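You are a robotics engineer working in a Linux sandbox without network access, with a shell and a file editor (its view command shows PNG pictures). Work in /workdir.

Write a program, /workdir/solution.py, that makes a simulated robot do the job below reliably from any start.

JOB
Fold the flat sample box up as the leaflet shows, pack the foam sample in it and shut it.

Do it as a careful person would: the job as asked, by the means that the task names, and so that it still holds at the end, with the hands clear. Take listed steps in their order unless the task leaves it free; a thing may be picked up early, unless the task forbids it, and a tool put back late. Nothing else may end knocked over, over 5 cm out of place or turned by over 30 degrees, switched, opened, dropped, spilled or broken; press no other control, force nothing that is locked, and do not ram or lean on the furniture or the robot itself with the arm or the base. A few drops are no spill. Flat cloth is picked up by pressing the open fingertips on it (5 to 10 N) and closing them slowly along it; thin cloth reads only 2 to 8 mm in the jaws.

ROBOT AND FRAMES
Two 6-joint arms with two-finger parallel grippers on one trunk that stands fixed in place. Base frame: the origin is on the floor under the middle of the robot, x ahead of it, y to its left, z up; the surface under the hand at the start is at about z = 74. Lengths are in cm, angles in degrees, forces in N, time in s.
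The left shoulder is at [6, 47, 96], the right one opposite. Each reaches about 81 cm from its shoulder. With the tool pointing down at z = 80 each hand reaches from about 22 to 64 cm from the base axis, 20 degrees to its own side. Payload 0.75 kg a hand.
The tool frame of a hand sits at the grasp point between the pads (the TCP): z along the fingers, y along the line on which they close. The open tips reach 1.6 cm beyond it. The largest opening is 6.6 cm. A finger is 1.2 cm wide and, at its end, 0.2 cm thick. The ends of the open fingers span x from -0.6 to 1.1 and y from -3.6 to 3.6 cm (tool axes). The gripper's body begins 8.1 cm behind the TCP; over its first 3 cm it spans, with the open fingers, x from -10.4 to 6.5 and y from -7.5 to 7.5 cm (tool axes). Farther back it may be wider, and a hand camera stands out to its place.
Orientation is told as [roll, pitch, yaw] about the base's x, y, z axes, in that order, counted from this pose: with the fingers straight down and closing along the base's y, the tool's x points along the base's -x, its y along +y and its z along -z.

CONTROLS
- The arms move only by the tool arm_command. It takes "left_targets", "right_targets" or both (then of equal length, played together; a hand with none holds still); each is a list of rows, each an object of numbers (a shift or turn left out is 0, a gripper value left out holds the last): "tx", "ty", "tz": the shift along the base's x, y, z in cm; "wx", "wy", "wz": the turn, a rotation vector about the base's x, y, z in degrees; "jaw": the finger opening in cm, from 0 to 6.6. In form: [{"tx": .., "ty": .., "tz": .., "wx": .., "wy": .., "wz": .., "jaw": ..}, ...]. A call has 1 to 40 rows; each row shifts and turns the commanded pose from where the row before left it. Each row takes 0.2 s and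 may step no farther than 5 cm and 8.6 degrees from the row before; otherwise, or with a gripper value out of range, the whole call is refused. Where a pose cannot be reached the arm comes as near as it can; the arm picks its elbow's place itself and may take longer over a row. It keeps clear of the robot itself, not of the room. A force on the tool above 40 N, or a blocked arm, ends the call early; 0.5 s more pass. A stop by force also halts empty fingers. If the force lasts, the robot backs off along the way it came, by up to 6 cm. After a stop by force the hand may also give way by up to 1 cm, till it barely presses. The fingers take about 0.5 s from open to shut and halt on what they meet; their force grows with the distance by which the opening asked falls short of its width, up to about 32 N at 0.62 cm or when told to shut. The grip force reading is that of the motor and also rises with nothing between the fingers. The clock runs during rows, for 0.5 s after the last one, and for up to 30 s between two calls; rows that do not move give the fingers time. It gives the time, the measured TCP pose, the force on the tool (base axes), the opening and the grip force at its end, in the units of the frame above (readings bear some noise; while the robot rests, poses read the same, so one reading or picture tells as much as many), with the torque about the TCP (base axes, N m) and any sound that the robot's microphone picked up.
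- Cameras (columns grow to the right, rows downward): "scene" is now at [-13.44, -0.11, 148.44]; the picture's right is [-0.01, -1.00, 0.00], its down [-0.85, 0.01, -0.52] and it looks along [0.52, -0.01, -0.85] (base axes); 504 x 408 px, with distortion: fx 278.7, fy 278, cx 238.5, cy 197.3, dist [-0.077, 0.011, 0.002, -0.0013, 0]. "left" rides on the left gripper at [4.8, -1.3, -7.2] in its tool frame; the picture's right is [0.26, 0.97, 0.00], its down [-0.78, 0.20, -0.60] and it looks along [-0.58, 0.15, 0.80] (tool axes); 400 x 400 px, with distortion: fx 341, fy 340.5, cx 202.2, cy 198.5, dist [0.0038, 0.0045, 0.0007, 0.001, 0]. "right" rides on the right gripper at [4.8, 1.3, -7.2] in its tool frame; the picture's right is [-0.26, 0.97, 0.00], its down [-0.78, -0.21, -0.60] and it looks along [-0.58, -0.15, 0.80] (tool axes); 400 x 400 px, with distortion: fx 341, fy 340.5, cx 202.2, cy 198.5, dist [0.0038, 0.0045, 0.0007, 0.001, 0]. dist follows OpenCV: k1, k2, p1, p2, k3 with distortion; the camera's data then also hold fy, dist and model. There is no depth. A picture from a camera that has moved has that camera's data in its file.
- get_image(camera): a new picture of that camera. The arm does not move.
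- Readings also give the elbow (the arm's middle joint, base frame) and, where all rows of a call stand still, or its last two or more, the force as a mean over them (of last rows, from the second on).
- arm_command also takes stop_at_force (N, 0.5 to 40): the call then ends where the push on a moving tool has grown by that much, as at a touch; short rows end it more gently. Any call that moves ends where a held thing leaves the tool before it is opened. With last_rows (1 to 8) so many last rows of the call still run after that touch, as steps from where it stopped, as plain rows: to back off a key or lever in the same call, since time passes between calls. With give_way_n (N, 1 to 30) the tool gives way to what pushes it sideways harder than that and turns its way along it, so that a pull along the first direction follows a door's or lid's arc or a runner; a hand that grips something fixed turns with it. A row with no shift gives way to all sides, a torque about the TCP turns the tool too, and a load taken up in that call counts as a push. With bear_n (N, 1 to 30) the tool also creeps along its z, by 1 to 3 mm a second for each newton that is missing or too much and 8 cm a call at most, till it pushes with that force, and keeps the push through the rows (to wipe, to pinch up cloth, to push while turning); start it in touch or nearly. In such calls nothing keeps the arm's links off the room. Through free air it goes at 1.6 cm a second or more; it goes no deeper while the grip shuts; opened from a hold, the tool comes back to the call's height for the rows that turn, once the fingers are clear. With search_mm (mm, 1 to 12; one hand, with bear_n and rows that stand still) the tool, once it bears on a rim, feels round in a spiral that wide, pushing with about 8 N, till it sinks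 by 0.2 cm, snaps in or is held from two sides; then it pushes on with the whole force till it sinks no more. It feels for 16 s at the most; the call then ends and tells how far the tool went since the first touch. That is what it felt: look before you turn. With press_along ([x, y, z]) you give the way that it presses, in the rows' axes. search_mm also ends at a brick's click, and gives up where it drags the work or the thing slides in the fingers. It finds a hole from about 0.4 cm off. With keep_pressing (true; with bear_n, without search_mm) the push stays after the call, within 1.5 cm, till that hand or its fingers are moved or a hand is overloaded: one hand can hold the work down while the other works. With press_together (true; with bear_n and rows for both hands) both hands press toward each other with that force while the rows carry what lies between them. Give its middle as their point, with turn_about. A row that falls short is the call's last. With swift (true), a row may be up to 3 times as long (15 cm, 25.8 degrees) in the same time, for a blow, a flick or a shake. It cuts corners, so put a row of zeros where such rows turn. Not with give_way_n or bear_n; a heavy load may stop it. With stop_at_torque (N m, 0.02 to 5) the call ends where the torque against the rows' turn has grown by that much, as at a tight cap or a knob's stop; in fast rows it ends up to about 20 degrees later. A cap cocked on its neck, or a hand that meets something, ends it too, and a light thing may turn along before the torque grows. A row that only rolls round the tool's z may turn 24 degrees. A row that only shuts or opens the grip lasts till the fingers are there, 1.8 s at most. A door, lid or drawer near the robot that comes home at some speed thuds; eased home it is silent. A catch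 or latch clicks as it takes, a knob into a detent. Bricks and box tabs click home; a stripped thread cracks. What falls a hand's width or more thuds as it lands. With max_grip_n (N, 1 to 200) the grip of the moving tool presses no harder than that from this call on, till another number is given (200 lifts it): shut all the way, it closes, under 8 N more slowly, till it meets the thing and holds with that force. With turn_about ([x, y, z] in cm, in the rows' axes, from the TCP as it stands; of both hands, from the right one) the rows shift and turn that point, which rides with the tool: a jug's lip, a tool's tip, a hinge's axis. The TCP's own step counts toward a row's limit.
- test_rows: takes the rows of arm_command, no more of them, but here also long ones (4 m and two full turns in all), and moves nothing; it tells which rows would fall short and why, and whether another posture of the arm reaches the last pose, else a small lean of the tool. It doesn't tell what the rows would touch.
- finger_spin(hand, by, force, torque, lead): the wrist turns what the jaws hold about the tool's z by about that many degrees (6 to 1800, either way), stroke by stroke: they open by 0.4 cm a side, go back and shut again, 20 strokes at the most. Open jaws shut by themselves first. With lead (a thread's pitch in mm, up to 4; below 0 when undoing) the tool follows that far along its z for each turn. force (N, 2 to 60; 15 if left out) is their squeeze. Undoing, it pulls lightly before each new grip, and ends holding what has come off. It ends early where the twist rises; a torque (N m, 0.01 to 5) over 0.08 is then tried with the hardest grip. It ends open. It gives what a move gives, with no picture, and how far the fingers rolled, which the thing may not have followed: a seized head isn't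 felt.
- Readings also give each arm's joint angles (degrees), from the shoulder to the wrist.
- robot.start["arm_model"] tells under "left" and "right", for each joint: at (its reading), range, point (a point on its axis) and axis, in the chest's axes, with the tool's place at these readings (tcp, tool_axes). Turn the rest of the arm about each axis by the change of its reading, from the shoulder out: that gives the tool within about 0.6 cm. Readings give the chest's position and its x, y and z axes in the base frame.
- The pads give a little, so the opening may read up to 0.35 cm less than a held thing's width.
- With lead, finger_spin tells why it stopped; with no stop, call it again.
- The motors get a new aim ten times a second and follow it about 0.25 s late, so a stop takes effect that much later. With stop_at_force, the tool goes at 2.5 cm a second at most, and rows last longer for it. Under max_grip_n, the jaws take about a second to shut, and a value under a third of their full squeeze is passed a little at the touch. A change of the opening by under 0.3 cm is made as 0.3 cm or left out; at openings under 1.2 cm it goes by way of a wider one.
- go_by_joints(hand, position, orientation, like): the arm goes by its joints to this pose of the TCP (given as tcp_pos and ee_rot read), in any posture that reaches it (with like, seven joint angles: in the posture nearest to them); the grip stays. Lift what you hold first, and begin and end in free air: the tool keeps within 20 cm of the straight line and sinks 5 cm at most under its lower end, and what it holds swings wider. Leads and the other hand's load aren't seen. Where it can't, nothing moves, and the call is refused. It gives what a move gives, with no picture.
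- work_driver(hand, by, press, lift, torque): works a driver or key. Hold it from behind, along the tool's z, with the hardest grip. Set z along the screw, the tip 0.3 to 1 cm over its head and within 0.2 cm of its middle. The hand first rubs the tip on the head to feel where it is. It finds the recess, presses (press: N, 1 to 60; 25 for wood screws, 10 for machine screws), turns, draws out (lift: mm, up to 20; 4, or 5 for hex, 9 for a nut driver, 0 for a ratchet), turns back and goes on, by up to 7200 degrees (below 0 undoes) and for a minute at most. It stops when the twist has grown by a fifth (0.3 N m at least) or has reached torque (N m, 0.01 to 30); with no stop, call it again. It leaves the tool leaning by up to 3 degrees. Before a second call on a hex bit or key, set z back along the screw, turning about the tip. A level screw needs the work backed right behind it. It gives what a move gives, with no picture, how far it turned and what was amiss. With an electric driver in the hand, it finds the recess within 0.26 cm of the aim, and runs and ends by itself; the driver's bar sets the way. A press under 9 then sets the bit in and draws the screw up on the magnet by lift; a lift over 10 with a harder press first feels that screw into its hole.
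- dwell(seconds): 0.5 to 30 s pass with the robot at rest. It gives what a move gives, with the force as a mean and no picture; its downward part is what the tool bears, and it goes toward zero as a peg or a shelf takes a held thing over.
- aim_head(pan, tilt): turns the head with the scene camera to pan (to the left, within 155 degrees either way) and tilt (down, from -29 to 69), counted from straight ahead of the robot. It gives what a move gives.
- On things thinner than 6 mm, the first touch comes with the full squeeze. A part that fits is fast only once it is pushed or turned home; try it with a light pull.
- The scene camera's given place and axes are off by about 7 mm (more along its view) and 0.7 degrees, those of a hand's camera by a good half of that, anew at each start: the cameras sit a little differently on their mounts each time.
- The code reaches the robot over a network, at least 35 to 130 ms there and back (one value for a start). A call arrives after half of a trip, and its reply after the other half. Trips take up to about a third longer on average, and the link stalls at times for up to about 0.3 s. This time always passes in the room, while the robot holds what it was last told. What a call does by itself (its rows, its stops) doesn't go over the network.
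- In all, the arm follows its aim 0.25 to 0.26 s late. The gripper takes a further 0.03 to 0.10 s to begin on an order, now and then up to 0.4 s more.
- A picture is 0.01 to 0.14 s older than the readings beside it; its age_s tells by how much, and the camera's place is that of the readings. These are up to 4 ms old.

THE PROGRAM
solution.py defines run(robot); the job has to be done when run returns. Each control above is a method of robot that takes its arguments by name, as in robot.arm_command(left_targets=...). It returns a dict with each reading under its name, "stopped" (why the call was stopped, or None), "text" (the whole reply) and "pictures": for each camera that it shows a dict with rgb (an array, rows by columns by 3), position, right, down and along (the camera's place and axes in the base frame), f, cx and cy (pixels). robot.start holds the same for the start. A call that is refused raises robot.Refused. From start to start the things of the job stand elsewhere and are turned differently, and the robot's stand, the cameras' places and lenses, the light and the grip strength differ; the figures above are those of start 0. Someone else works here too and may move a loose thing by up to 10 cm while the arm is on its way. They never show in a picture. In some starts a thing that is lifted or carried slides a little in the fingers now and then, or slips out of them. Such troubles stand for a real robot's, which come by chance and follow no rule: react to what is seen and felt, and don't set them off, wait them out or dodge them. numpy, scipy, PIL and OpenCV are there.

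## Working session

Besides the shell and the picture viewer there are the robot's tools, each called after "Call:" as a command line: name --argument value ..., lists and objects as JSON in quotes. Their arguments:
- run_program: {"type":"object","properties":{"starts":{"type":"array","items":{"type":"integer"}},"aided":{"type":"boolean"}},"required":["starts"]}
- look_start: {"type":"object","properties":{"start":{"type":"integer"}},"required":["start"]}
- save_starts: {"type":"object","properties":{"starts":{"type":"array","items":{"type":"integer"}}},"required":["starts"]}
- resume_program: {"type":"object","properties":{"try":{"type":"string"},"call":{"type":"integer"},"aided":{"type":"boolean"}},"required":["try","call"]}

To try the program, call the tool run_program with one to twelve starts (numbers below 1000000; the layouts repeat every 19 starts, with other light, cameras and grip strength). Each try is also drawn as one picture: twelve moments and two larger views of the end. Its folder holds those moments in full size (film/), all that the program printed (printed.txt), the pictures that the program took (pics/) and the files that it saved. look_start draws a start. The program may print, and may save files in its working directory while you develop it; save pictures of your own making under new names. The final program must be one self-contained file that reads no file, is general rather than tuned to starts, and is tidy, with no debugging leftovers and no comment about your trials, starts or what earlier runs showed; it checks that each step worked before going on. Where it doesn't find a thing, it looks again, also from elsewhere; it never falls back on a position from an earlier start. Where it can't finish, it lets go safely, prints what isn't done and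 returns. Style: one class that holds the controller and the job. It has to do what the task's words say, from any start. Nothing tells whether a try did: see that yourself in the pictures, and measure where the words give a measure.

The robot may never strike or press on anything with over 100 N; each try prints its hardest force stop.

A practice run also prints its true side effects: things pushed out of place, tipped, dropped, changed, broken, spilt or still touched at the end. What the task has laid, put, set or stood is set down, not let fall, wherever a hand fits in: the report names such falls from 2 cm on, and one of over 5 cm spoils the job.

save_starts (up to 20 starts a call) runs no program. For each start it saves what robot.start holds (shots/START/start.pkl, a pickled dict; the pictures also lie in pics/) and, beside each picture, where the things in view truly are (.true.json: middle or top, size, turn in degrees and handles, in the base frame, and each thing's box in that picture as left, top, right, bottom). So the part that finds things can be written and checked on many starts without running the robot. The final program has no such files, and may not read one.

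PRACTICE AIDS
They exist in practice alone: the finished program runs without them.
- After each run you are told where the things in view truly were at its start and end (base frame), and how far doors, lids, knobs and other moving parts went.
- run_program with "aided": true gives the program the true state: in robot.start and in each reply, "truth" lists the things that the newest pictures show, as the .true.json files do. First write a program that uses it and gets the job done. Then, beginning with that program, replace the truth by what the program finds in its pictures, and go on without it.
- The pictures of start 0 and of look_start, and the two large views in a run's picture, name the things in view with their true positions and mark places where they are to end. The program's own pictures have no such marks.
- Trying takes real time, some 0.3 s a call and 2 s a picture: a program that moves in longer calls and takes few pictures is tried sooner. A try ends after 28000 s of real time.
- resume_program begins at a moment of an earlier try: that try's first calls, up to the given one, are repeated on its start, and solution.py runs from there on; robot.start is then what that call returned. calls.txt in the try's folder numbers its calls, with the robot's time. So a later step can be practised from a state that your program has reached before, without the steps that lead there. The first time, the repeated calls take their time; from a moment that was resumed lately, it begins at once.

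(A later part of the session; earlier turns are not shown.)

```bash
cd /workdir && cat src/e_job.py src/z_run.py
```

```text
    # ------------------------------------------------------------------ the job

    def search(self, find):
        """Gives what a finder makes of the scene view, with the head turned elsewhere if need be."""
        for pan, tilt in ((0, 56), (0, 56), (-25, 56), (25, 56), (0, 42)):
            self.aim_head(pan, tilt)
            found = find(self.snap('scene'))
            if found is not None:
                break
        self.aim_head(0, 56)
        return found

    def aim_head(self, pan, tilt):
        if self.head != (pan, tilt):
            self.head = pan, tilt
            self.note(self.robot.aim_head(pan=pan, tilt=tilt))

    def take_stock(self, free=None):
        """Looks, with the hands out of the way, at the box and the foam."""
        view = self.look(free)
        self.foam = self.find_foam(view)
        if self.foam is None and not self.packed:
            self.foam = self.search(self.find_foam)

    def get_ready(self):
        """Finds everything and learns, from the flat card, how the hands and cameras truly stand."""
        for h in HANDS:
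            self.play(h, [(p, OPEN) for p in self.sweep([self.goal[h], self.home(h)])])
        self.box = None
        self.box = self.search(self.find_box)
        if self.box is None:
            raise Stuck('the flat box is not to be seen')
        view, place = self.snap('scene'), 1 + max((s[1] for s in self.sightings), default=0)
        if not self.add_sighting(view, place):
            raise Stuck('the flat box is not seen well')
        self.calibrate()
        for h in HANDS:
            if sum(s[0]['name'] == h for s in self.sightings) >= 5:
                continue
            self.table, self.leaflet = self.find_table(view)
            self.take_stock()
            known = len(self.sightings)
            self.survey(h, place, 7)
            self.go_home()
            self.refine([view], {}, 0.7, [])
            before = place_of(self.box)
            self.look()
            if np.abs((place_of(self.box) - before) / (0.4, 0.4, 1.5)).max() > 1:
                del self.sightings[known:]
                raise Stuck('the box has moved')
            if len(self.sightings) < known + 3:
                raise Stuck(f'the {h} hand does not see the box well')
        self.table, self.leaflet = self.find_table(view)

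    def raise_sides(self):
        far, near = SIDES
        for _ in range(7):
            self.take_stock({name: (0, 110) for name in SIDES})
            if self.fold[far] < 78:
                self.raise_side(far)
            elif self.fold[near] < AJAR:
                self.crack_near_side()
            elif self.fold[near] < 78:
                self.raise_side(near)
            else:
                return
        raise Stuck('the sides do not stay up')

    def crack_near_side(self):
        """One hand pins the near side while the other tips the floor up, so that the side stays ajar."""
        options = {}
        for h, along, lean in itertools.product(HANDS, (4, 0), (0, 20)):
            way = self.tipping_way('far side', SIGN[h] * along, -SIGN[h] * lean, (14, 28, 42))
            pin = self.holding_way(OTHER[h], (-12.6, -SIGN[h] * 3), CARD, 20, 0, 1.5)
            options[h, along, lean] = [(OTHER[h], pin, [way])]
        (other, pin, (way,)), = options[self.arrange(options)]
        h = OTHER[other]
        self.hold(other, pin, [way])
        self.pinch(h, way)
        self.go(h, way[2:], 1)
        self.dwell(3)
        self.go(h, way[3:1:-1], 1)
        self.lift_off(other)
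        self.go(h, [(way[1][0], 0)], 1)
        self.fold['near side'] = 15
        self.lift_off(h)
        self.go_home()

    def raise_side(self, name):
        """Bends a side over so far that it springs back to stand square."""
        options, over = {}, 153
        for h, along, spot in itertools.product(HANDS, (4.5, 0), (5, 12)):
            way = self.prying_way(name, SIGN[h] * along)[::2] + self.sweeping_way(h, name, SIGN[h] * along, (60, 90, 125, over))
            options[h, SIGN[h] * along, spot] = [(OTHER[h], self.holding_way(OTHER[h], (0, -SIGN[h] * spot)), [way])]
        key = h, along, _ = self.arrange(options)
        (other, hold, (way,)), = options[key]
        self.hold(other, hold, [way], 2.2)
        self.approach(h, way)
        self.look()
        if self.fold[name] < AJAR:
            self.pry(h, name, along)
        start = self.fold[name]
        self.go(h, within(self.crease(name, along), [self.chisel(SIDE + 0.8, max(0.1, SIDE * sin(start) - 1.1))]))
        self.go(h, self.sweeping_way(h, name, along, [*np.linspace(start, 90, 6), 110, 130, 145, over]), 0.8)
        self.settle(h, 0.2)
        self.dwell(4)
        self.fold[name] = 88
        back = self.sweeping_way(h, name, along, (145, 130, 110, 80, 60))
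        self.go(h, back + [(pose((0, 0, 4.5)) @ back[-1][0], OPEN)])
        self.lift_off(other)
        self.go_home(h, other)

    def ear_task(self, name, spot):
        holder = 'right' if 'back' in name else 'left'
        way = self.rolling_way(name, [0], 3.5, -3) + self.rolling_way(name, range(0, 161, 32))
        return holder, self.holding_way(holder, (0, SIGN[holder] * spot)), [way]

    def fold_ears(self):
        free = {name: (-10, 110) for name in EARS}
        for _ in range(8):
            self.take_stock(free)
            left = [name for name in EARS if self.fold[name] < 70]
            if not left:
                return
            options = {(name, spot): [self.ear_task(name, spot)] for name in left for spot in (2, 0)}
            name, spot = self.arrange(options)
            holder, hold, _ = self.ear_task(name, spot)
            pair = [name]
            for twin in left:
                tasks = options[twin, spot]
                if twin != name and tasks[0][0] == holder and not self.foam_in_way(place_of(self.box), tasks):
                    if self.merit(holder, hold, then=tasks[0][2] + options[name, spot][0][2], other=False) > 1.5:
                        pair.append(twin)
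            self.hold(holder, hold, [options[name, spot][0][2][0] for name in pair])
            for name in pair:
                self.look()
                self.roll(OTHER[holder], name, 158, 2)
            self.go_home(OTHER[holder])
            self.lift_off(holder)
            self.go_home()
        raise Stuck('the ears do not stay in')

    def front_tasks(self):
        tuck = self.tucking_way()
        return [('left', self.tipping_way('near side', 2, -15, (12, 0)), [self.lifting_way()[::2] + tuck[::2]]),
                ('right', tuck[::4], [self.latching_way()])]

    def fold_front(self):
        free = {'front': (0, 100), 'inner': (0, 130)}
        self.take_stock(free)
        if self.fold['front'] > 75:
            return
        tasks = self.front_tasks()
        self.arrange({'front': tasks})
        self.pinch(*tasks[0])
        self.look()
        way, (tipped, down) = self.lifting_way(), tasks[0][1][2:]
        flat = self.fold['front'] < 25
        self.approach('right', (way if flat else way[-1:]) + self.tucking_way(), then=[self.latching_way()])
        if flat:
            self.go('right', way[1:2])
            self.settle('right')
            self.go('left', [tipped])
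            self.go('right', way[2:3], 0.7)
            self.go('left', [down], 1)
        self.pressing['left'] = 1
        self.go('left', [down])
        if flat:
            self.go('right', way[3:-4], 1)
            self.dwell(1.5)
            self.go('right', way[-4:])
            self.fold.update(front=48)
            self.look(free)
            if self.fold['front'] < 25:
                raise Stuck('the front wall did not come up')
        self.clicks = 0
        self.tuck_inner_wall()
        self.latch()
        self.go_home()
        self.look({'front': (30, 100), 'inner': (0, 100)})
        if self.fold['front'] < 75:
            self.fold.update(top=0, inner=110)
            raise Stuck('the tabs did not click home')
        self.fold.update(front=90, top=90, inner=90)

    def tuck_inner_wall(self):
        way = self.tucking_way()
        self.go('right', way[:1])
        self.go('right', way[1:10], 0.7)
        self.fold.update(front=51, inner=100)
        self.pressing['right'] = 0
        for step in way[10:-1]:
            self.go('right', [step], 0.7, max_grip_n=7)
        self.go('right', way[-1:], 0.5, max_grip_n=200)
        for _ in range(5):
            if self.reading['right_opening'] > 0.8:
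                self.dwell(2)
        if not 0.4 < self.reading['right_opening'] < 0.8:
            raise Stuck('the inner wall did not go down')
        self.lift_off('left')

    def latch(self):
        """The left hand presses on the wall's top, with the right hand's jaws loosely round it, till the tabs click."""
        held = self.box
        self.fold.update(front=90, top=90, inner=90)
        self.look()
        self.approach('left', self.latching_way())
        for y in (-8.6, -8.3, -8.9):
            way = self.latching_way(y)
            self.go('left', way[1:2])
            self.settle('left')
            for self.pressing['left'] in (0.5, 2.5, 4):
                if self.clicks < 2:
                    self.go('left', way[2:], 0.5)
                if self.pressing['left'] > 1 and not self.jaw['right']:
                    self.go('right', self.pinching_way('front', PINCH, [1.1], 1.5), frame=held)
            del self.pressing['left']
            if self.clicks >= 2:
                break
        self.lift_off('left')
        self.go('right', self.pinching_way('front', PINCH, [1.1, 8], 3), frame=held)

    def lid_tasks(self):
        ways = [self.rolling_way(name, [0], 3.5, -7, AIRY) + self.rolling_way(name, range(0, 171, 34), folds=AIRY)
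                for name in WINGS]
        ways.append(self.flap_way([(35, 32, 0)], 4, 7) + self.flap_way([(20, 2, a) for a in (0, 60, 124)], 0, 2.2))
        if self.fold['back'] < 15:
            ways += [self.dressing_way(), self.slipping_way() + self.raising_way()]
        return [('right', self.pinching_way('front', 0, (8, GRIP)), ways)]

    def prepare_lid(self):
        """Bends the back wall up, then the lid's wings and its flap in."""
        free = {'back': (0, 70), 'lid': (-15, 60), 'flap': (-30, 100), **{name: (0, 110) for name in WINGS}}
        self.take_stock(free)
        tasks = self.lid_tasks()
        self.arrange({'lid': tasks})
        self.pinch(*tasks[0])
        rolls = dict.fromkeys(WINGS, 0)
        for _ in range(10):
            wings = [name for name in WINGS if self.fold[name] + 2.5 * np.sign(PANELS[name][1][0]) < 86 - 2 * rolls[name]]
            if not wings and self.fold['flap'] > 52:
                break
            if wings and (self.fold['back'] < 15 or self.fold['back'] + self.fold['lid'] < 35):
                self.raise_back()
            elif wings:
                self.roll('left', wings[0], 163 + 3 * min(rolls[wings[0]], 2), 4)
                rolls[wings[0]] += 1
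            else:
                self.bend_flap()
            self.look(free)
        else:
            raise Stuck('the wings and the flap do not stay in')
        self.go_home('left')
        self.lift_off('right')
        self.go_home()

    def raise_back(self):
        """The left hand takes the lid up by its flap; while that lies flat, the right tips the tray to let it under."""
        way = self.raising_way()
        if self.fold['back'] < 15:
            self.approach('left', self.dressing_way())
            self.go('left', self.dressing_way()[1:], 2)
        if self.fold['back'] + self.fold['lid'] > 14:
            self.take_flap(way, 1.5)
        else:
            under, grip = self.slipping_way(), self.pinching_way('front', 0, [GRIP], 0)
            self.approach('left', under + way)
            self.go('left', under[1:2])
            self.settle('left')
            self.go('right', within(pose((0, -9.1, 0), (15, 0, 0)) @ pose((0, 9.1, 0)), grip))
            self.go('left', under[2:3])
            self.go('right', grip)
            self.go('left', under[3:4])
            self.go('left', under[4:])
        self.go('left', way[:-3])
        self.dwell(2)
        self.go('left', way[-3:])
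        self.dwell(3)
        self.fold.update(back=35, lid=33, flap=0)
        rest = [(36, 36, 0)]
        self.go('left', self.flap_way(rest) + self.flap_way(rest, 4) + self.flap_way(rest, 4, 7))

    def take_flap(self, then, reach):
        """The left hand grips the flap of the raised lid, ready to go on along this way."""
        back, lid, flap = (self.fold[name] for name in ('back', 'lid', 'flap'))
        now = [(back, lid, max(flap, 30 - back - lid))]
        self.approach('left', self.flap_way(now, 4, 7) + self.flap_way(now, 0, reach) + then)
        self.go('left', self.flap_way(now, 4, reach))
        self.settle('left')
        self.go('left', self.flap_way(now, 0, reach))

    def bend_flap(self):
        """The left hand draws the lid down by its flap, which it can then roll over."""
        back, lid, flap = (self.fold[name] for name in ('back', 'lid', 'flap'))
        turn = [((back + 20) / 2, (lid + 2) / 2, flap)] + [(20, 2, a) for a in (10, 40, 70, 100, 124) if a > flap]
        self.take_flap(self.flap_way(turn, 0, 2.2), 2.2)
        self.go('left', self.flap_way(turn, 0, 2.2))
        self.dwell(2)
        self.fold.update(back=24, lid=12, flap=67)
        end = [(24, 12, 70)]
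        self.go('left', self.flap_way([(22, 6, 100)] + end, 0, 2.2) + self.flap_way(end, 3, 2.2) + self.flap_way(end, 3, 7))

    def foam_is_in(self):
        """Whether the foam lies on the floor, clear of where the wings and the flap come down."""
        corners = np.c_[rectangle(*FOAM[:2]), [0] * 4]
        return self.foam is not None and (np.abs(carry(inverse(self.box) @ self.foam, corners))[:, :2] < (8.3, 6)).all()

    def pack_foam(self):
        self.take_stock({'back': (0, 70), 'lid': (-15, 60)})
        if self.foam is None:
            raise Stuck('the foam is not to be seen')
        if not self.foam_is_in():
            down = self.foam_way((8, 0.6))
            if self.merit('right', down, self.foam) < 2.2:
                self.park_foam(self.zone(place_of(self.box), []))
            self.arrange({'foam': [('right', down, [])]})
            self.carry_foam([self.box @ pose((0, 0.3, 0), (0, 0, yaw)) for yaw in (0, 180, 90, 270)], CARD)
        if not self.foam_is_in():
            raise Stuck('the foam does not lie in the box')
        self.packed = True

    def shut_lid(self):
        free = {'back': (0, 100), 'lid': (-15, 100), 'flap': (0, 110)}
        self.look(free)
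        self.foam = None
        if self.is_shut():
            return
        press = self.holding_way('right', (0, -8.3), 5.26, 45)
        stand, tilt = self.standing_way(self.fold['back'], self.fold['lid']), self.tilting_way()
        home = self.pushing_way([(90, 85, 12, 0), (90, 92, 12, 0)])
        ways = press + self.nudging_way([(60, 218, 2.5), (60, 280, 0)]), [stand + tilt + home]
        self.arrange({'shut': [('right', *ways)]})
        self.hold('right', *ways)
        self.approach('left', ways[1][0])
        self.go('left', stand[1:-1])
        self.pressing['left'] = 0
        self.go('left', stand[-1:], 0.5)
        felt = self.box @ pose((0, -0.6 - (self.box[:3, 1] @ self.miss('left')), 0))
        self.go('left', tilt, 0.7, felt)
        self.fold.update(back=90, lid=60)
        self.look(free)
        if self.fold['back'] < 80 or self.fold['lid'] < 50:
            raise Stuck('the wings do not go in')
        self.steer_flap(felt)
        self.go('left', home, 0.7, felt)
        self.dwell(3)
        self.fold.update(back=90, lid=90, flap=90)
        self.lift_off('left')
        self.go_home()
        self.look(free)
        if not self.is_shut():
            raise Stuck('the lid does not stay shut')

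    def steer_flap(self, frame):
        """The right hand keeps the flap pushed in while the left lowers the lid until the flap is behind the front wall."""
        del self.pressing['right']
        start = min(self.fold['flap'], 70) + 150
        self.go('right', self.nudging_way([(75, 270, 1), (75, 270, 5), (66, start, 3)]))
        self.go('right', self.nudging_way([(60, start, 2), (60, start, 0), (60, 250, 0), (61, 280, 0)]), 0.8)
        self.pressing['right'] = 0
        for lid in (65, 70, 75, 80):
            self.go('right', self.nudging_way([(min(lid - 2, 75), 280, 0)]), 0.7)
            self.go('left', self.pushing_way([(90, lid, 11, 0)]), 0.7, frame)
        del self.pressing['right']
        self.go('right', self.nudging_way([(74, 270, 3), (66, 270, 7)]))
        self.fold.update(lid=80, flap=95)
        self.look({'lid': (60, 95), 'flap': (10, 110)}, 'right')
        if self.fold['flap'] < 75:
            raise Stuck('the flap did not go in')

    def is_shut(self):
        return self.fold['back'] > 80 and self.fold['back'] + self.fold['lid'] > 174 and self.fold['flap'] > 70

    def let_go(self):
        """Opens both hands and draws them back, each first along its own fingers."""
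        self.carrying.clear()
        for h in sorted(HANDS, key=lambda h: h in self.pressing):
            self.pressing.pop(h, None)
            for rise in (0, 3):
                try:
                    T, jaw = self.tool(h), self.jaw[h] if self.jaw[h] and self.jaw[h] > 1.4 else OPEN
                    if T[2, 3] < TABLE + 25:
                        self.move(h, [(T, jaw), (pose((0, 0, 1.5 + rise)) @ T @ pose((0, 0, rise - 6)), jaw)], max_grip_n=200)
                    self.go_home(h)
                    break
                except Stuck:
                    continue

    def run(self):
        steps = [('finding the things', self.get_ready), ('raising the sides', self.raise_sides),
                 ('folding the ears in', self.fold_ears), ('folding the front wall', self.fold_front),
                 ('bending the back wall, wings and flap', self.prepare_lid), ('packing the foam', self.pack_foam),
                 ('shutting the lid', self.shut_lid)]
        for i, (name, step) in enumerate(steps):
            for _ in range(5):
                try:
                    step()
                    break
                except Stuck as trouble:
                    print(f'While {name}: {trouble}.')
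                    self.let_go()
            else:
                print('Not done: ' + ', '.join(name for name, _ in steps[i:]) + '.')
                return
        print('The box is folded, packed and shut.')


def run(robot):
    BoxPacker(robot).run()
```

```bash
cd /workdir && cat src/c_eye.py
```

```text
    # ------------------------------------------------------------------ the card's shape

    def cut_edges(self):
        """Samples along the outlines of all panels, with their outward directions."""
        points, normals, owners = [], [], []
        self.sides = np.zeros((len(NAMES), 7, 3))
        for k, name in enumerate(NAMES):
            outline = np.array(PANELS[name][3], float)
            for i, (a, b) in enumerate(zip(outline, np.roll(outline, -1, 0))):
                length, out = np.linalg.norm(b - a), unit([b[1] - a[1], a[0] - b[0]])
                self.sides[k, i] = *out, -out @ a
                for f in np.linspace(0.3, length - 0.3, int(length / 0.55)) / length:
                    p = a + f * (b - a)
                    if not (p[1] < -19.8 and 3.2 < abs(p[0]) < 7.4):    # the tabs
                        points.append((*p, CARD / 2))
                        normals.append((*out, 0))
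                        owners.append(k)
        self.samples, self.normals, self.owners = np.array(points), np.array(normals), np.array(owners)

    @staticmethod
    def panel_poses(box, fold):
        """For each panel, the pose that takes it from the flat card to where it is."""
        poses = {}
        for name, (parent, at, way, _) in PANELS.items():
            if parent is None:
                poses[name] = box
                continue
            crease = np.array([*at, CARD / 2])
            T = pose(turn=fold[name] * np.array([way[1], -way[0], 0]))
            T[:3, 3] = crease - T[:3, :3] @ crease
            poses[name] = poses[parent] @ T
        return poses

    def edge_points(self, box, fold):
        """The samples in the room, their outward directions and their panels' normals."""
        T = np.array(list(self.panel_poses(box, fold).values()))[self.owners]
        return (np.einsum('nij,nj->ni', T[:, :3, :3], self.samples) + T[:, :3, 3],
                np.einsum('nij,nj->ni', T[:, :3, :3], self.normals), T[:, :3, 2])

    def hits(self, box, fold, eye, points):
        """For the rays from the eye through these points: at how many times that distance each panel is met."""
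        back = inverse(np.array(list(self.panel_poses(box, fold).values())))
        origin = back[:, :3, :3] @ eye + back[:, :3, 3]
        ray = (points - eye) @ np.swapaxes(back[:, :3, :3], 1, 2)
        far = (CARD / 2 - origin[:, None, 2]) / np.where(ray[..., 2] == 0, 1e-9, ray[..., 2])
        met = origin[:, None] + far[..., None] * ray
        met[..., 2] = 1
        within = (met @ np.swapaxes(self.sides, 1, 2)).max(-1) <= 0
        return np.where(within & (far > 0), far, np.inf).T

    # ------------------------------------------------------------------ cameras

    def snap(self, camera):
        view = dict(self.robot.get_image(camera=camera)['pictures'][camera], name=camera)
        if camera in HANDS:
            view['q'], view['jaw'] = self.q[camera].copy(), self.reading[f'{camera}_opening']
        return self.develop(view)

    @staticmethod
    def hand_camera(h, mount):
        """A hand camera's pose in its tool's frame."""
        s = SIGN[h]
        T = pose((4.81, -1.29 * s, -7.17))
        T[:3, :3] = Rotation.from_matrix(np.transpose([(0.2558 * s, 0.9667, 0), (-0.776, 0.2053 * s, -0.5964),
                                                       (-0.5765, 0.1528 * s, 0.8027)])).as_matrix()
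        return T @ pose(mount[3:], mount[:3])

    def camera(self, view, mount=None, offset=None):
        """The true pose of the camera that took this view."""
        name = view['name']
        mount = self.mount[name] if mount is None else mount
        if name in HANDS:
            q = view['q'] + (self.offset[name] if offset is None else offset)
            return self.fk(name, q) @ self.hand_camera(name, mount)
        axes = np.transpose([view['right'], view['down'], view['along']])
        return pose(view['position'], turn_of(axes)) @ pose(mount[3:], mount[:3])

    @staticmethod
    def project(view, eye, points):
        """Pixels of these points; those far outside the lens's field come out as nan."""
        p = (np.asarray(points, float) - eye[:3, 3]) @ eye[:3, :3]
        depth = np.where(p[..., 2] > 0.6 * np.hypot(p[..., 0], p[..., 1]), p[..., 2], np.nan)
        x, y = p[..., 0] / depth, p[..., 1] / depth
        k1, k2, p1, p2, k3 = view['dist']
        r = x * x + y * y
        return np.stack([view['f'] * (x * k + 2 * p1 * x * y + p2 * (r + 2 * x * x)) + view['cx'],
                         view['fy'] * (y * k + p1 * (r + 2 * y * y) + 2 * p2 * x * y) + view['cy']], -1)

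    @staticmethod
    def sample(image, pixels):
        """The image's values at these pixels (a grid of them); nan outside it."""
        pixels = np.nan_to_num(pixels, nan=-9).astype(np.float32)
        return cv2.remap(image, pixels[..., 0], pixels[..., 1], cv2.INTER_LINEAR, borderValue=(np.nan,) * 3)

    def palette(self, name, rgb):
        """The colours in which this camera shows the card, the table and grey things, by all its pictures so far."""
        smooth = cv2.blur(rgb, (5, 5))[::2, ::2].reshape(-1, 3)
        counts = np.histogram2d(*np.log(smooth[:, ::2] / smooth[:, 1:2]).T, 121, [(-0.605, 0.605)] * 2)[0]
        counts = self.hues[name] = self.hues.get(name, 0) + cv2.GaussianBlur(counts, (0, 0), 2)
        best = (-np.inf,)
        for saturation in np.arange(0.55, 1.3, 0.1):
            cells = np.round(100 * saturation * np.log(COLOURS[:, ::2])).astype(int) + 60
            fit = sum(np.log(counts[i - 15:i + 16, j - 15:j + 16] + 3) for i, j in cells)
            if fit.max() > best[0]:
                best = fit.max(), cells + np.unravel_index(fit.argmax(), fit.shape) - 15
        grid, colours = np.indices(counts.shape).reshape(2, -1).T, []
        for cell in best[1]:
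            weights = (counts.ravel() + 1) * np.exp(-((grid - cell) ** 2).sum(1) / 32)
            red, blue = (weights @ grid / weights.sum() - 60) / 100
            colours.append(np.exp([red, 0, blue]))
        return np.array(colours)

    def develop(self, view):
        """Adds to a view the images that the searches work on."""
        rgb = cv2.GaussianBlur(view['rgb'].astype(np.float32), (0, 0), 0.6) + 1
        colours = self.palette(view['name'], rgb)
        parts = np.float32(rgb @ inverse(colours))
        card, table, grey = np.clip((parts + (0, 0, 6)) / (rgb[..., 1:2] + 6), 0, 1).transpose(2, 0, 1)
        light = rgb[..., 1] / np.percentile(rgb[..., 1], 70)
        kind = card - table * np.clip((light - 0.27) / 0.1, 0, 1)
        redness = (parts[..., 0] - parts[..., 1]) / np.percentile(rgb[..., 1], 70)
        view.update(cues=np.float32(np.dstack([kind, redness, light])), grey=np.float32(grey), blue=rgb[..., 2])
        return view

    def plan_view(self, view, image, height=0.0):
        """The image laid on a level plane: rows are x from 0, columns y from -70, two to the cm."""
        return np.nan_to_num(self.sample(image, self.project(view, self.camera(view), PLAN + (0, 0, height))))

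    @staticmethod
    def match(plan, areas, yaws):
        """Where a pattern of (weight, outline, border) lies best on a plan view: its score and its pose."""
        size = int(2 * max(np.linalg.norm(outline, axis=1).max() + border for _, outline, border in areas)) + 2
        plan, best = np.pad(np.float32(plan), size), (-np.inf,)
        for yaw in yaws:
            pattern = np.zeros((2 * size + 1,) * 2, np.float32)
            for weight, outline, border in areas:
                corners = [np.int32(16 * (size + 2 * np.array(outline) @ spin(2, yaw)[:2, :2].T))[:, ::-1]]
                cv2.fillPoly(pattern, corners, weight, shift=4)
                if border:
                    cv2.polylines(pattern, corners, True, weight, int(4 * border), shift=4)
            _, score, _, (column, row) = cv2.minMaxLoc(cv2.matchTemplate(plan, pattern, cv2.TM_CCORR))
            best = max(best, (score / np.abs(pattern).sum(), *PLAN[row, column, :2], yaw))
        return best[0], level(best[1:])

    # ------------------------------------------------------------------ finding things

    def find_table(self, view):
        """The pose of the table's middle and that of the middle of the leaflet's foot."""
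        kind, grey = self.plan_view(view, view['cues'][..., 0]), self.plan_view(view, view['grey'])
        eye = self.camera(view)[:3, 3]
        shown = PLAN[..., 0] > eye[0] + (PLATFORM[0] - eye[0]) * (eye[2] - TABLE) / (eye[2] - PLATFORM[1])
        top = (np.abs(kind) > 0.5) & (grey < 0.5)
        bright = self.plan_view(view, view['cues'][..., 2]) > 0.65
        _, table = self.match(shown * np.where(top, 1, -0.5 * bright), [(1, rectangle(*TABLE_TOP), 0)], np.arange(-70, 71, 1.5))
        foot = [(1, rectangle(3, LEAFLET[0] + 6) - (1, 0), 0), (-1, rectangle(2, LEAFLET[0]) + (1, 0), 0)]
        within = (np.abs(carry(inverse(table), PLAN)[..., :2]) < np.subtract(TABLE_TOP, 6) / 2).all(-1)
        score, leaflet = self.match(top - 1.0 * (bright & within & (grey > 0.5)), foot,
                                    turn_of(table)[2] + np.arange(-30, 31))
        return table, leaflet if score > 0.55 else None

    def find_box(self, view):
        """The pose of the box, with its folds as they were last known, in a scene view; or None."""
        guess = level((35, 10, 0)) if self.box is None else self.box
        eye, outlines = self.camera(view)[:3, 3], []
        for name, T in self.panel_poses(guess, self.fold).items():
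            ray = carry(T, np.c_[PANELS[name][3], np.zeros(len(PANELS[name][3]))]) - eye
            outlines.append(carry(inverse(guess), eye + ray * (TABLE - eye[2]) / ray[:, 2:])[:, :2])
        yaws = np.arange(0, 360, 3) if self.box is None else turn_of(guess)[2] + np.arange(-48, 49, 3)
        score, box = self.match(self.plan_view(view, view['cues'][..., 0]),
                                [(-1, o, 2.5) for o in outlines] + [(1, o, 0) for o in outlines], yaws)
        return box if score > 0.33 else None

    def find_foam(self, view):
        """The rough pose of the foam in a scene view, or None."""
        kind = self.plan_view(view, view['cues'][..., 0], 2.5)
        blue = self.plan_view(view, view['blue'], 2.5)
        white = (np.abs(kind) < 0.5) & (blue > 1.35 * np.median(blue[kind < -0.6]))
        white &= self.on_table(PLAN) > 1
        outline = rectangle(*FOAM[:2])
        plan = 2.0 * white - 1
        if self.leaflet is not None:
            ahead, aside, _ = carry(inverse(self.leaflet), PLAN).transpose(2, 0, 1)
            plan[(ahead > -2) & (np.abs(aside) < LEAFLET[0] / 2 + 2)] = 0
        score, foam = self.match(plan, [(-1, outline, 2), (1, outline, 0)], np.arange(0, 180, 6))
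        return self.fit_foam(view, foam) if score > 0.55 else None

    def fit_foam(self, view, foam):
        """The foam's pose near this one: its upper faces are white and nothing beyond its outline is."""
        eye = self.camera(view)
        length, width, height, base, ridge = FOAM
        tops = [np.c_[rectangle(length, width), [base] * 4],
                np.c_[rectangle(length, ridge) + (0, (width - ridge) / 2), [height] * 4]]
        blocks = [np.r_[top, top * (1, 1, 0)] for top in tops]
        tops[0][:, 1] = np.minimum(tops[0][:, 1], width / 2 - 2 * ridge)
        around = self.project(view, eye, carry(foam, blocks[0] * (1.5, 2, 1.5)))
        around = np.clip(around[np.isfinite(around).all(1)], 0, view['rgb'].shape[1::-1])
        if len(around) < 4 or np.ptp(around, axis=0).min() < 10:
            return None
        corner, step = around.min(0), np.ptp(around, axis=0).max() / 150
        blue = self.sample(view['blue'], corner + step * np.dstack(np.meshgrid(*[np.arange(150)] * 2)))
        white = np.clip((blue / np.nanpercentile(blue, 95) - 0.66) / 0.2, 0, 1)
        covered = np.isnan(blue) | (blue < 0.25 * np.nanpercentile(blue, 95))
        white, dark = np.where(covered, 0.3, [white, 1 - white])

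        def mask(T, solids):
            image = np.zeros((150, 150), np.uint8)
            for solid in solids:
                pixels = np.nan_to_num(self.project(view, eye, carry(T, solid)) - corner) / step
                cv2.fillConvexPoly(image, cv2.convexHull(np.int32(16 * pixels)), 255, cv2.LINE_AA, 4)
            return image / 255

        def score(x):
            T = foam @ pose((*x[:2], 0), (0, 0, x[2]))
            return -(dark * mask(T, tops) + white * (1 - mask(T, blocks))).sum() / (1 + mask(T, blocks).sum())

        _, x = max((climb(score, (0, 0, yaw), (0.8, 0.8, 6), 5) for yaw in (0, 180)), key=lambda fit: fit[0])
        found = foam @ pose((*x[:2], 0), (0, 0, x[2]))
        shown = mask(found, tops)
        return found if (white * shown).sum() > 0.55 * shown.sum() > 300 and np.abs(x[:2]).max() < 2.5 else None

    def on_table(self, points):
        """How far these points lie within the table's edges."""
        return (np.divide(TABLE_TOP, 2) - np.abs(carry(inverse(self.table), points)[..., :2])).min(-1)

    # ------------------------------------------------------------------ following the folds

    def profiles(self, view, eye, box, fold, offsets):
        """Looks across each edge sample that should show in this view, at these offsets from it.

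        Gives the samples' numbers, the pixels looked at, and for each of these how much it looks like that edge:
        below zero where the wrong things lie on its two sides, zero where an arm covers it.
        """
        points, outward, normals = self.edge_points(box, fold)
        ray = points - eye[:3, 3]
        distance = np.linalg.norm(ray, axis=1, keepdims=True)
        across = unit(np.cross(ray, np.cross(normals, outward)))
        across *= np.sign((across * outward).sum(1, keepdims=True) + 1e-9)
        gap = across * np.maximum(1.3 * distance / view['f'], 0.2)
        met = self.hits(box, fold, eye[:3, 3], np.r_[points - gap, points + gap]).reshape(2, len(points), -1)
        first, depth = met.argmin(2), met.min(2)
        faces = np.array([T[:3, 2] for T in self.panel_poses(box, fold).values()])[first]
        upward = -faces[..., 2] * np.sign((faces * ray).sum(-1))
        rim, contrast = np.isinf(depth[1]), upward[0] - upward[1]
        backed = self.table is None or self.on_table(points + ray * (TABLE - points[:, 2:]) / ray[:, 2:]) > 1.5
        shown = np.flatnonzero((first[0] == self.owners) & np.isfinite(depth[0]) & np.where(rim, backed, np.abs(contrast) > 0.35))
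        if not len(shown):
            return shown, np.zeros((0, len(offsets), 2)), np.zeros((0, len(offsets)))
        line = points[shown, None] + across[shown, None] * np.array(offsets)[:, None]
        pixels = [self.project(view, eye, line + s * gap[shown, None]) for s in (-1, 1)]
        (kind, red, light), (kind_out, red_out, light_out) = (np.moveaxis(self.sample(view['cues'], p), -1, 0) for p in pixels)
        rim, brighter = rim[shown, None], np.sign(contrast[shown, None])
        kinds = np.minimum(kind, np.where(rim, -kind_out, kind_out))
        step = np.where(rim, (red - red_out) / 1.2, brighter * (light - light_out) / 0.3 - 0.2)
        return shown, np.mean(pixels, 0), np.nan_to_num(np.where(kinds > 0.1, step, np.minimum(kinds, 0)))

    def agreement(self, views, box, fold, slack):
        """For each edge sample in these views, how well it is borne out within the slack: from -1 to 1."""
        return np.concatenate([np.clip(2 * self.profiles(view, self.camera(view), box, fold, (-slack, 0, slack))[2].max(1),
                                       -1, 1) for view in views])

    def refine(self, views, free, reach, expected):
        """Moves the box and its free folds so that their edges meet those found within reach in the views."""
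        offsets, matches = np.linspace(-reach, reach, 21), []
        for view in views:
            eye = self.camera(view)
            shown, pixels, likeness = self.profiles(view, eye, self.box, self.fold, offsets)
            peak = likeness.max(1, keepdims=True)
            near = np.abs(offsets - offsets[likeness.argmax(1), None]) < 0.5
            weights = near * np.maximum(likeness - 0.7 * peak, 0) + 1e-9
            found = (peak[:, 0] > 0.35) & (weights[:, [0, -1]].max(1) < 0.2 * peak[:, 0]) & np.isfinite(pixels).all((1, 2))
            targets = (weights[..., None] * pixels).sum(1) / weights.sum(1, keepdims=True)
            span = pixels[:, -1] - pixels[:, 0]
            scale = 2 * reach * span / (span * span).sum(1, keepdims=True)
            matches.append((view, eye, shown[found], targets[found], scale[found]))
        count = 3 + len(free)
        start = np.r_[place_of(self.box), [self.fold[name] for name in free], np.zeros(6 * len(views))]
        centre = np.r_[start[:3], expected, start[count:]]
        spread = np.r_[2, 2, 8, [12] * len(free), *[([0.4] * 3 + [0.15] * 3) if v['name'] in HANDS else [0.01] * 6 for v in views]]

        def errors(x):
            points = self.edge_points(level(x[:3]), {**self.fold, **dict(zip(free, x[3:]))})[0]
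            out = [(x - centre) / spread]
            for (view, eye, shown, targets, scale), slip in zip(matches, x[count:].reshape(-1, 6)):
                e = ((self.project(view, eye @ pose(slip[3:], slip[:3]), points[shown]) - targets) * scale).sum(1)
                out.append(np.nan_to_num(4 * e / (1 + (4 * e / reach) ** 2) ** 0.35))
            return np.concatenate(out)

        fit = least_squares(errors, start, x_scale=spread, max_nfev=5, diff_step=None)
        self.box = level(fit.x[:3])
        self.fold.update(zip(free, fit.x[3:]))

    def track(self, views, free):
        """Fits the box's pose and the free folds (name: range) to these views; tells whether they bear it out."""
        expected = [self.fold[name] for name in free]
        found = self.find_box(views[0]) if views[0]['name'] == 'scene' else None
        if found is not None and (self.agreement(views[:1], found, self.fold, 0.7).sum()
                                  > self.agreement(views[:1], self.box, self.fold, 0.7).sum() + 15):
            self.box = found
        self.refine(views[:1], {}, 1.3, [])
        for (name, (low, high)), usual in zip(free.items(), expected):
            self.fold[name] = max([usual, *np.arange(low, high + 1, 4)], key=lambda a: self.agreement(
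                views, self.box, {**self.fold, name: a}, 0.15).sum() - 4 * np.tanh(abs(a - usual) / 20))
        for reach in (1.3, 0.7):
            self.refine(views, free, reach, expected)
        marks = self.agreement(views[:1], self.box, self.fold, 0.4)
        return (marks > 0.5).sum(), (marks < -0.5).sum()

    # ------------------------------------------------------------------ the flat card as a target

    def outline_edges(self, view, eye, points, outward, reach):
        """Where the card meets the table within reach (pixels) of these points, along the outline's normals."""
        at = self.project(view, eye, points)
        along = unit(self.project(view, eye, points + 0.01 * np.cross([0, 0, 1], outward)) - at)
        normal = along[:, ::-1] * [-1, 1]
        steps = np.arange(-reach - 3, reach + 3.01, 0.5)
        red = self.sample(view['cues'][..., 1], at[:, None] + steps[:, None] * normal[:, None])
        drop = np.where((red[:, :-12] > 0.3) & (red[:, 12:] < -0.25), red[:, 4:-8] - red[:, 8:-4], -1)
        first = np.nan_to_num(drop, nan=-1).argmax(1)
        ramp = np.take_along_axis(red, first[:, None] + np.arange(13), 1)
        with np.errstate(all='ignore'):
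            share = np.clip((ramp - ramp[:, -1:]) / (ramp[:, :1] - ramp[:, -1:]), 0, 1)
        edge = steps[first] + (share.sum(1) - 0.5) / 2
        found = (drop[np.arange(len(first)), first] > 0.2) & np.isfinite(edge)
        return points[found], (at + edge[:, None] * normal)[found], normal[found]

    def flat_outline(self):
        """The samples on the outline of the flat card as a whole, on its upper face."""
        flat = dict.fromkeys(NAMES, 0.0)
        beyond = self.hits(np.eye(4), flat, np.array([0, 0, 99.0]), self.samples + 0.4 * self.normals)
        free = np.isinf(beyond).all(1)
        return self.samples[free] + [0, 0, CARD / 2], self.normals[free]

    def sight_flat(self, view, reaches):
        """The camera's pose in the flat card's frame and a matrix that weighs errors in it, or None."""
        guess = inverse(self.box) @ self.camera(view)
        outline = self.flat_outline()
        x, prior = np.zeros(6), np.diag(1 / np.array([3.5, 3.5, 3.5, 1, 1, 1]) ** 2)
        for reach in reaches:
            points, pixels, normals = self.outline_edges(view, guess @ pose(x[3:], x[:3]), *outline, reach)
            if len(points) < 20:
                return None

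            def errors(x):
                return ((self.project(view, guess @ pose(x[3:], x[:3]), points) - pixels) * normals).sum(1)

            for i in range(3):
                e = errors(x)
                J = np.transpose([(errors(x + 0.001 * d) - e) / 0.001 for d in np.eye(6)])
                weight = 0.25 / (e ** 2 + max(reach / 4 / (1 + i), 0.4) ** 2)
                known = J.T @ (J * weight[:, None])
                x -= np.linalg.solve(known + prior, J.T @ (weight * e) + prior @ x)
        if np.mean(np.abs(e) < 1) < 0.8:
            return None
        spread = inverse(known + 1e-4 * np.eye(6)) + np.diag([0.12] * 3 + [0.06] * 3) ** 2
        return guess @ pose(x[3:], x[:3]), np.linalg.cholesky(inverse(spread)).T

    # ------------------------------------------------------------------ calibration

    @staticmethod
    def finger_outline():
        """Points on the outline of the open fingers as their camera sees them, in tool axes."""
        points = [(x, 3.3, 1.6) for x in np.linspace(-0.04, 0.63, 5)]
        points += [(-0.184 - 0.35 * d, 3.3 + 0.091 * d, 1.6 - d) for d in np.linspace(0.3, 3, 7)]
        points += [(0.776 + 0.222 * d, 3.497 + 0.373 * d, 1.6 - d) for d in np.linspace(0.3, 1.7, 5)]
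        return np.r_[points, np.multiply(points, [1, -1, 1])]

    def finger_distances(self, h):
        """For each pixel, its distance from the outline of what stayed dark in all of this hand's views."""
        light = cv2.GaussianBlur(self.backdrop[h], (0, 0), 0.8)
        dark = cv2.morphologyEx((light < 0.45 * np.median(light[:200])).astype(np.uint8), cv2.MORPH_OPEN, np.ones((3, 3)))
        _, labels, stats, _ = cv2.connectedComponentsWithStats(dark)
        dark = (stats[:, 4] > 4000)[labels] & (labels > 0)
        return np.where(dark, 0.5 - distance_transform_edt(dark), distance_transform_edt(~dark) - 0.5)

    def add_sighting(self, view, place):
        """Uses a view of the flat card, lying at its place of this number, for the calibration."""
        name = view['name']
        if name in HANDS and view['jaw'] > OPEN - 0.05:
            self.backdrop[name] = np.maximum(self.backdrop.get(name, 0), view['rgb'].max(2))
        sighting = self.sight_flat(view, (40, 25, 15, 8, 4, 3, 3) if name in HANDS else (8, 4, 3, 2))
        if sighting is not None:
            self.sightings.append((view, place, *sighting))
        return sighting is not None

    def calibrate(self):
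        """Fits the cameras' mounts, the joints' offsets and the card's places to all sightings."""
        places = sorted({s[1] for s in self.sightings})
        views = {s[0]['name']: s[0] for s in self.sightings}
        fingers = {h: self.finger_distances(h) for h in self.backdrop if h in views}
        outline = self.finger_outline()
        joints, hand, head = [1.2, 1.2, 1.2, 3, 3, 3], [0.25] * 3 + [0.33] * 3, [0.6] * 3 + [0.6, 0.6, 1]

        def unpack(x):
            cards = {p: pose((*c[:2], TABLE), (0, 0, c[2])) for p, c in zip(places, x[30:].reshape(-1, 3))}
            return dict(zip(HANDS + ('scene',), x[12:30].reshape(3, 6))), dict(zip(HANDS, x[:12].reshape(2, 6))), cards

        def errors(x):
            mounts, offsets, cards = unpack(x)
            out = [x[:30] / np.r_[joints, joints, hand, hand, head]]
            for view, place, seen, weight in self.sightings:
                D = inverse(cards[place] @ seen) @ self.camera(view, mounts[view['name']], offsets.get(view['name']))
                e = weight @ np.r_[np.degrees(cv2.Rodrigues(D[:3, :3])[0][:, 0]), D[:3, 3]]
                out.append(e / (1 + e @ e / 25) ** 0.25)
            for h, distances in fingers.items():
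                pixels = self.project(views[h], self.hand_camera(h, mounts[h]), outline)
                e = map_coordinates(distances, np.nan_to_num(pixels).T[::-1], order=1, mode='nearest')
                out.append(0.3 * e / (1 + e * e) ** 0.25)
            return np.concatenate(out)

        cards = {place: self.camera(view) @ inverse(seen) for view, place, seen, _ in self.sightings[::-1]}
        x = np.concatenate([*self.offset.values(), *self.mount.values(),
                            *[(*cards[p][:2, 3], turn_of(cards[p])[2]) for p in places]])
        fit = least_squares(errors, x, max_nfev=12, ftol=1e-3)
        self.mount, offsets, cards = unpack(fit.x)
        for h in HANDS:
            self.goal[h] = self.goal[h] + offsets[h] - self.offset[h]
        self.offset, self.box = offsets, cards[places[-1]]
        return fit

    def lookouts(self, h):
        """Joint angles from which this hand has a good view of the flat card's outline."""
        rng, found = np.random.default_rng(0), []
        outline = carry(self.box, self.flat_outline()[0])
        outline = outline[outline[:, 0] > PLATFORM[0] + 3]
        view = dict(f=1, fy=1, cx=0, cy=0, dist=np.zeros(5))
        for _ in range(1500):
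            at = carry(self.box, rng.uniform((-14, -28, 8), (14, 22, 20)))
            lean = rng.uniform(-25, 25, 2) - (15 * SIGN[h], 0)
            q = self.ik(h, pose(at, (*lean, 0)) @ pose(turn=(0, 0, rng.uniform(-180, 180))) @ pose(turn=(0, 180, 0)))
            if self.leeway(h, q) < 10:
                continue
            u, v = self.project(view, self.fk(h, q) @ self.hand_camera(h, self.mount[h]), outline).T
            seen = outline[(np.maximum(np.abs(u), np.abs(v)) < 0.55) & ((v < -0.3) | (np.abs(u) < 0.2)), :2]
            if len(seen) > 50 and np.linalg.eigvalsh(np.cov(seen.T))[0] > 8 and self.room(h, q, transit=True) > 4:
                found.append(q)
        return np.array(found)

    def survey(self, h, place, count):
        """Looks at the flat card with this hand from poses that differ as much as may be."""
        choices = self.lookouts(h)
        if not len(choices):
            return
        weights = np.array([1.5, 1.5, 1, 1, 1, 0.35])
        taken = [s[0]['q'] for s in self.sightings if s[0]['name'] == h]
        picks = []
        for _ in range(count):
            if taken + picks:
                apart = np.linalg.norm((choices[:, None] - np.array(taken + picks)) * weights, axis=-1).min(1)
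            else:
                apart = self.fk(h, choices)[:, 2, 3]
            picks.append(choices[apart.argmax()])
        while picks:
            q = picks.pop(int(np.argmin(np.linalg.norm(np.array(picks) - self.goal[h], axis=1))))
            self.travel(h, q, OPEN)
            if self.add_sighting(self.snap(h), place):
                self.calibrate()
```

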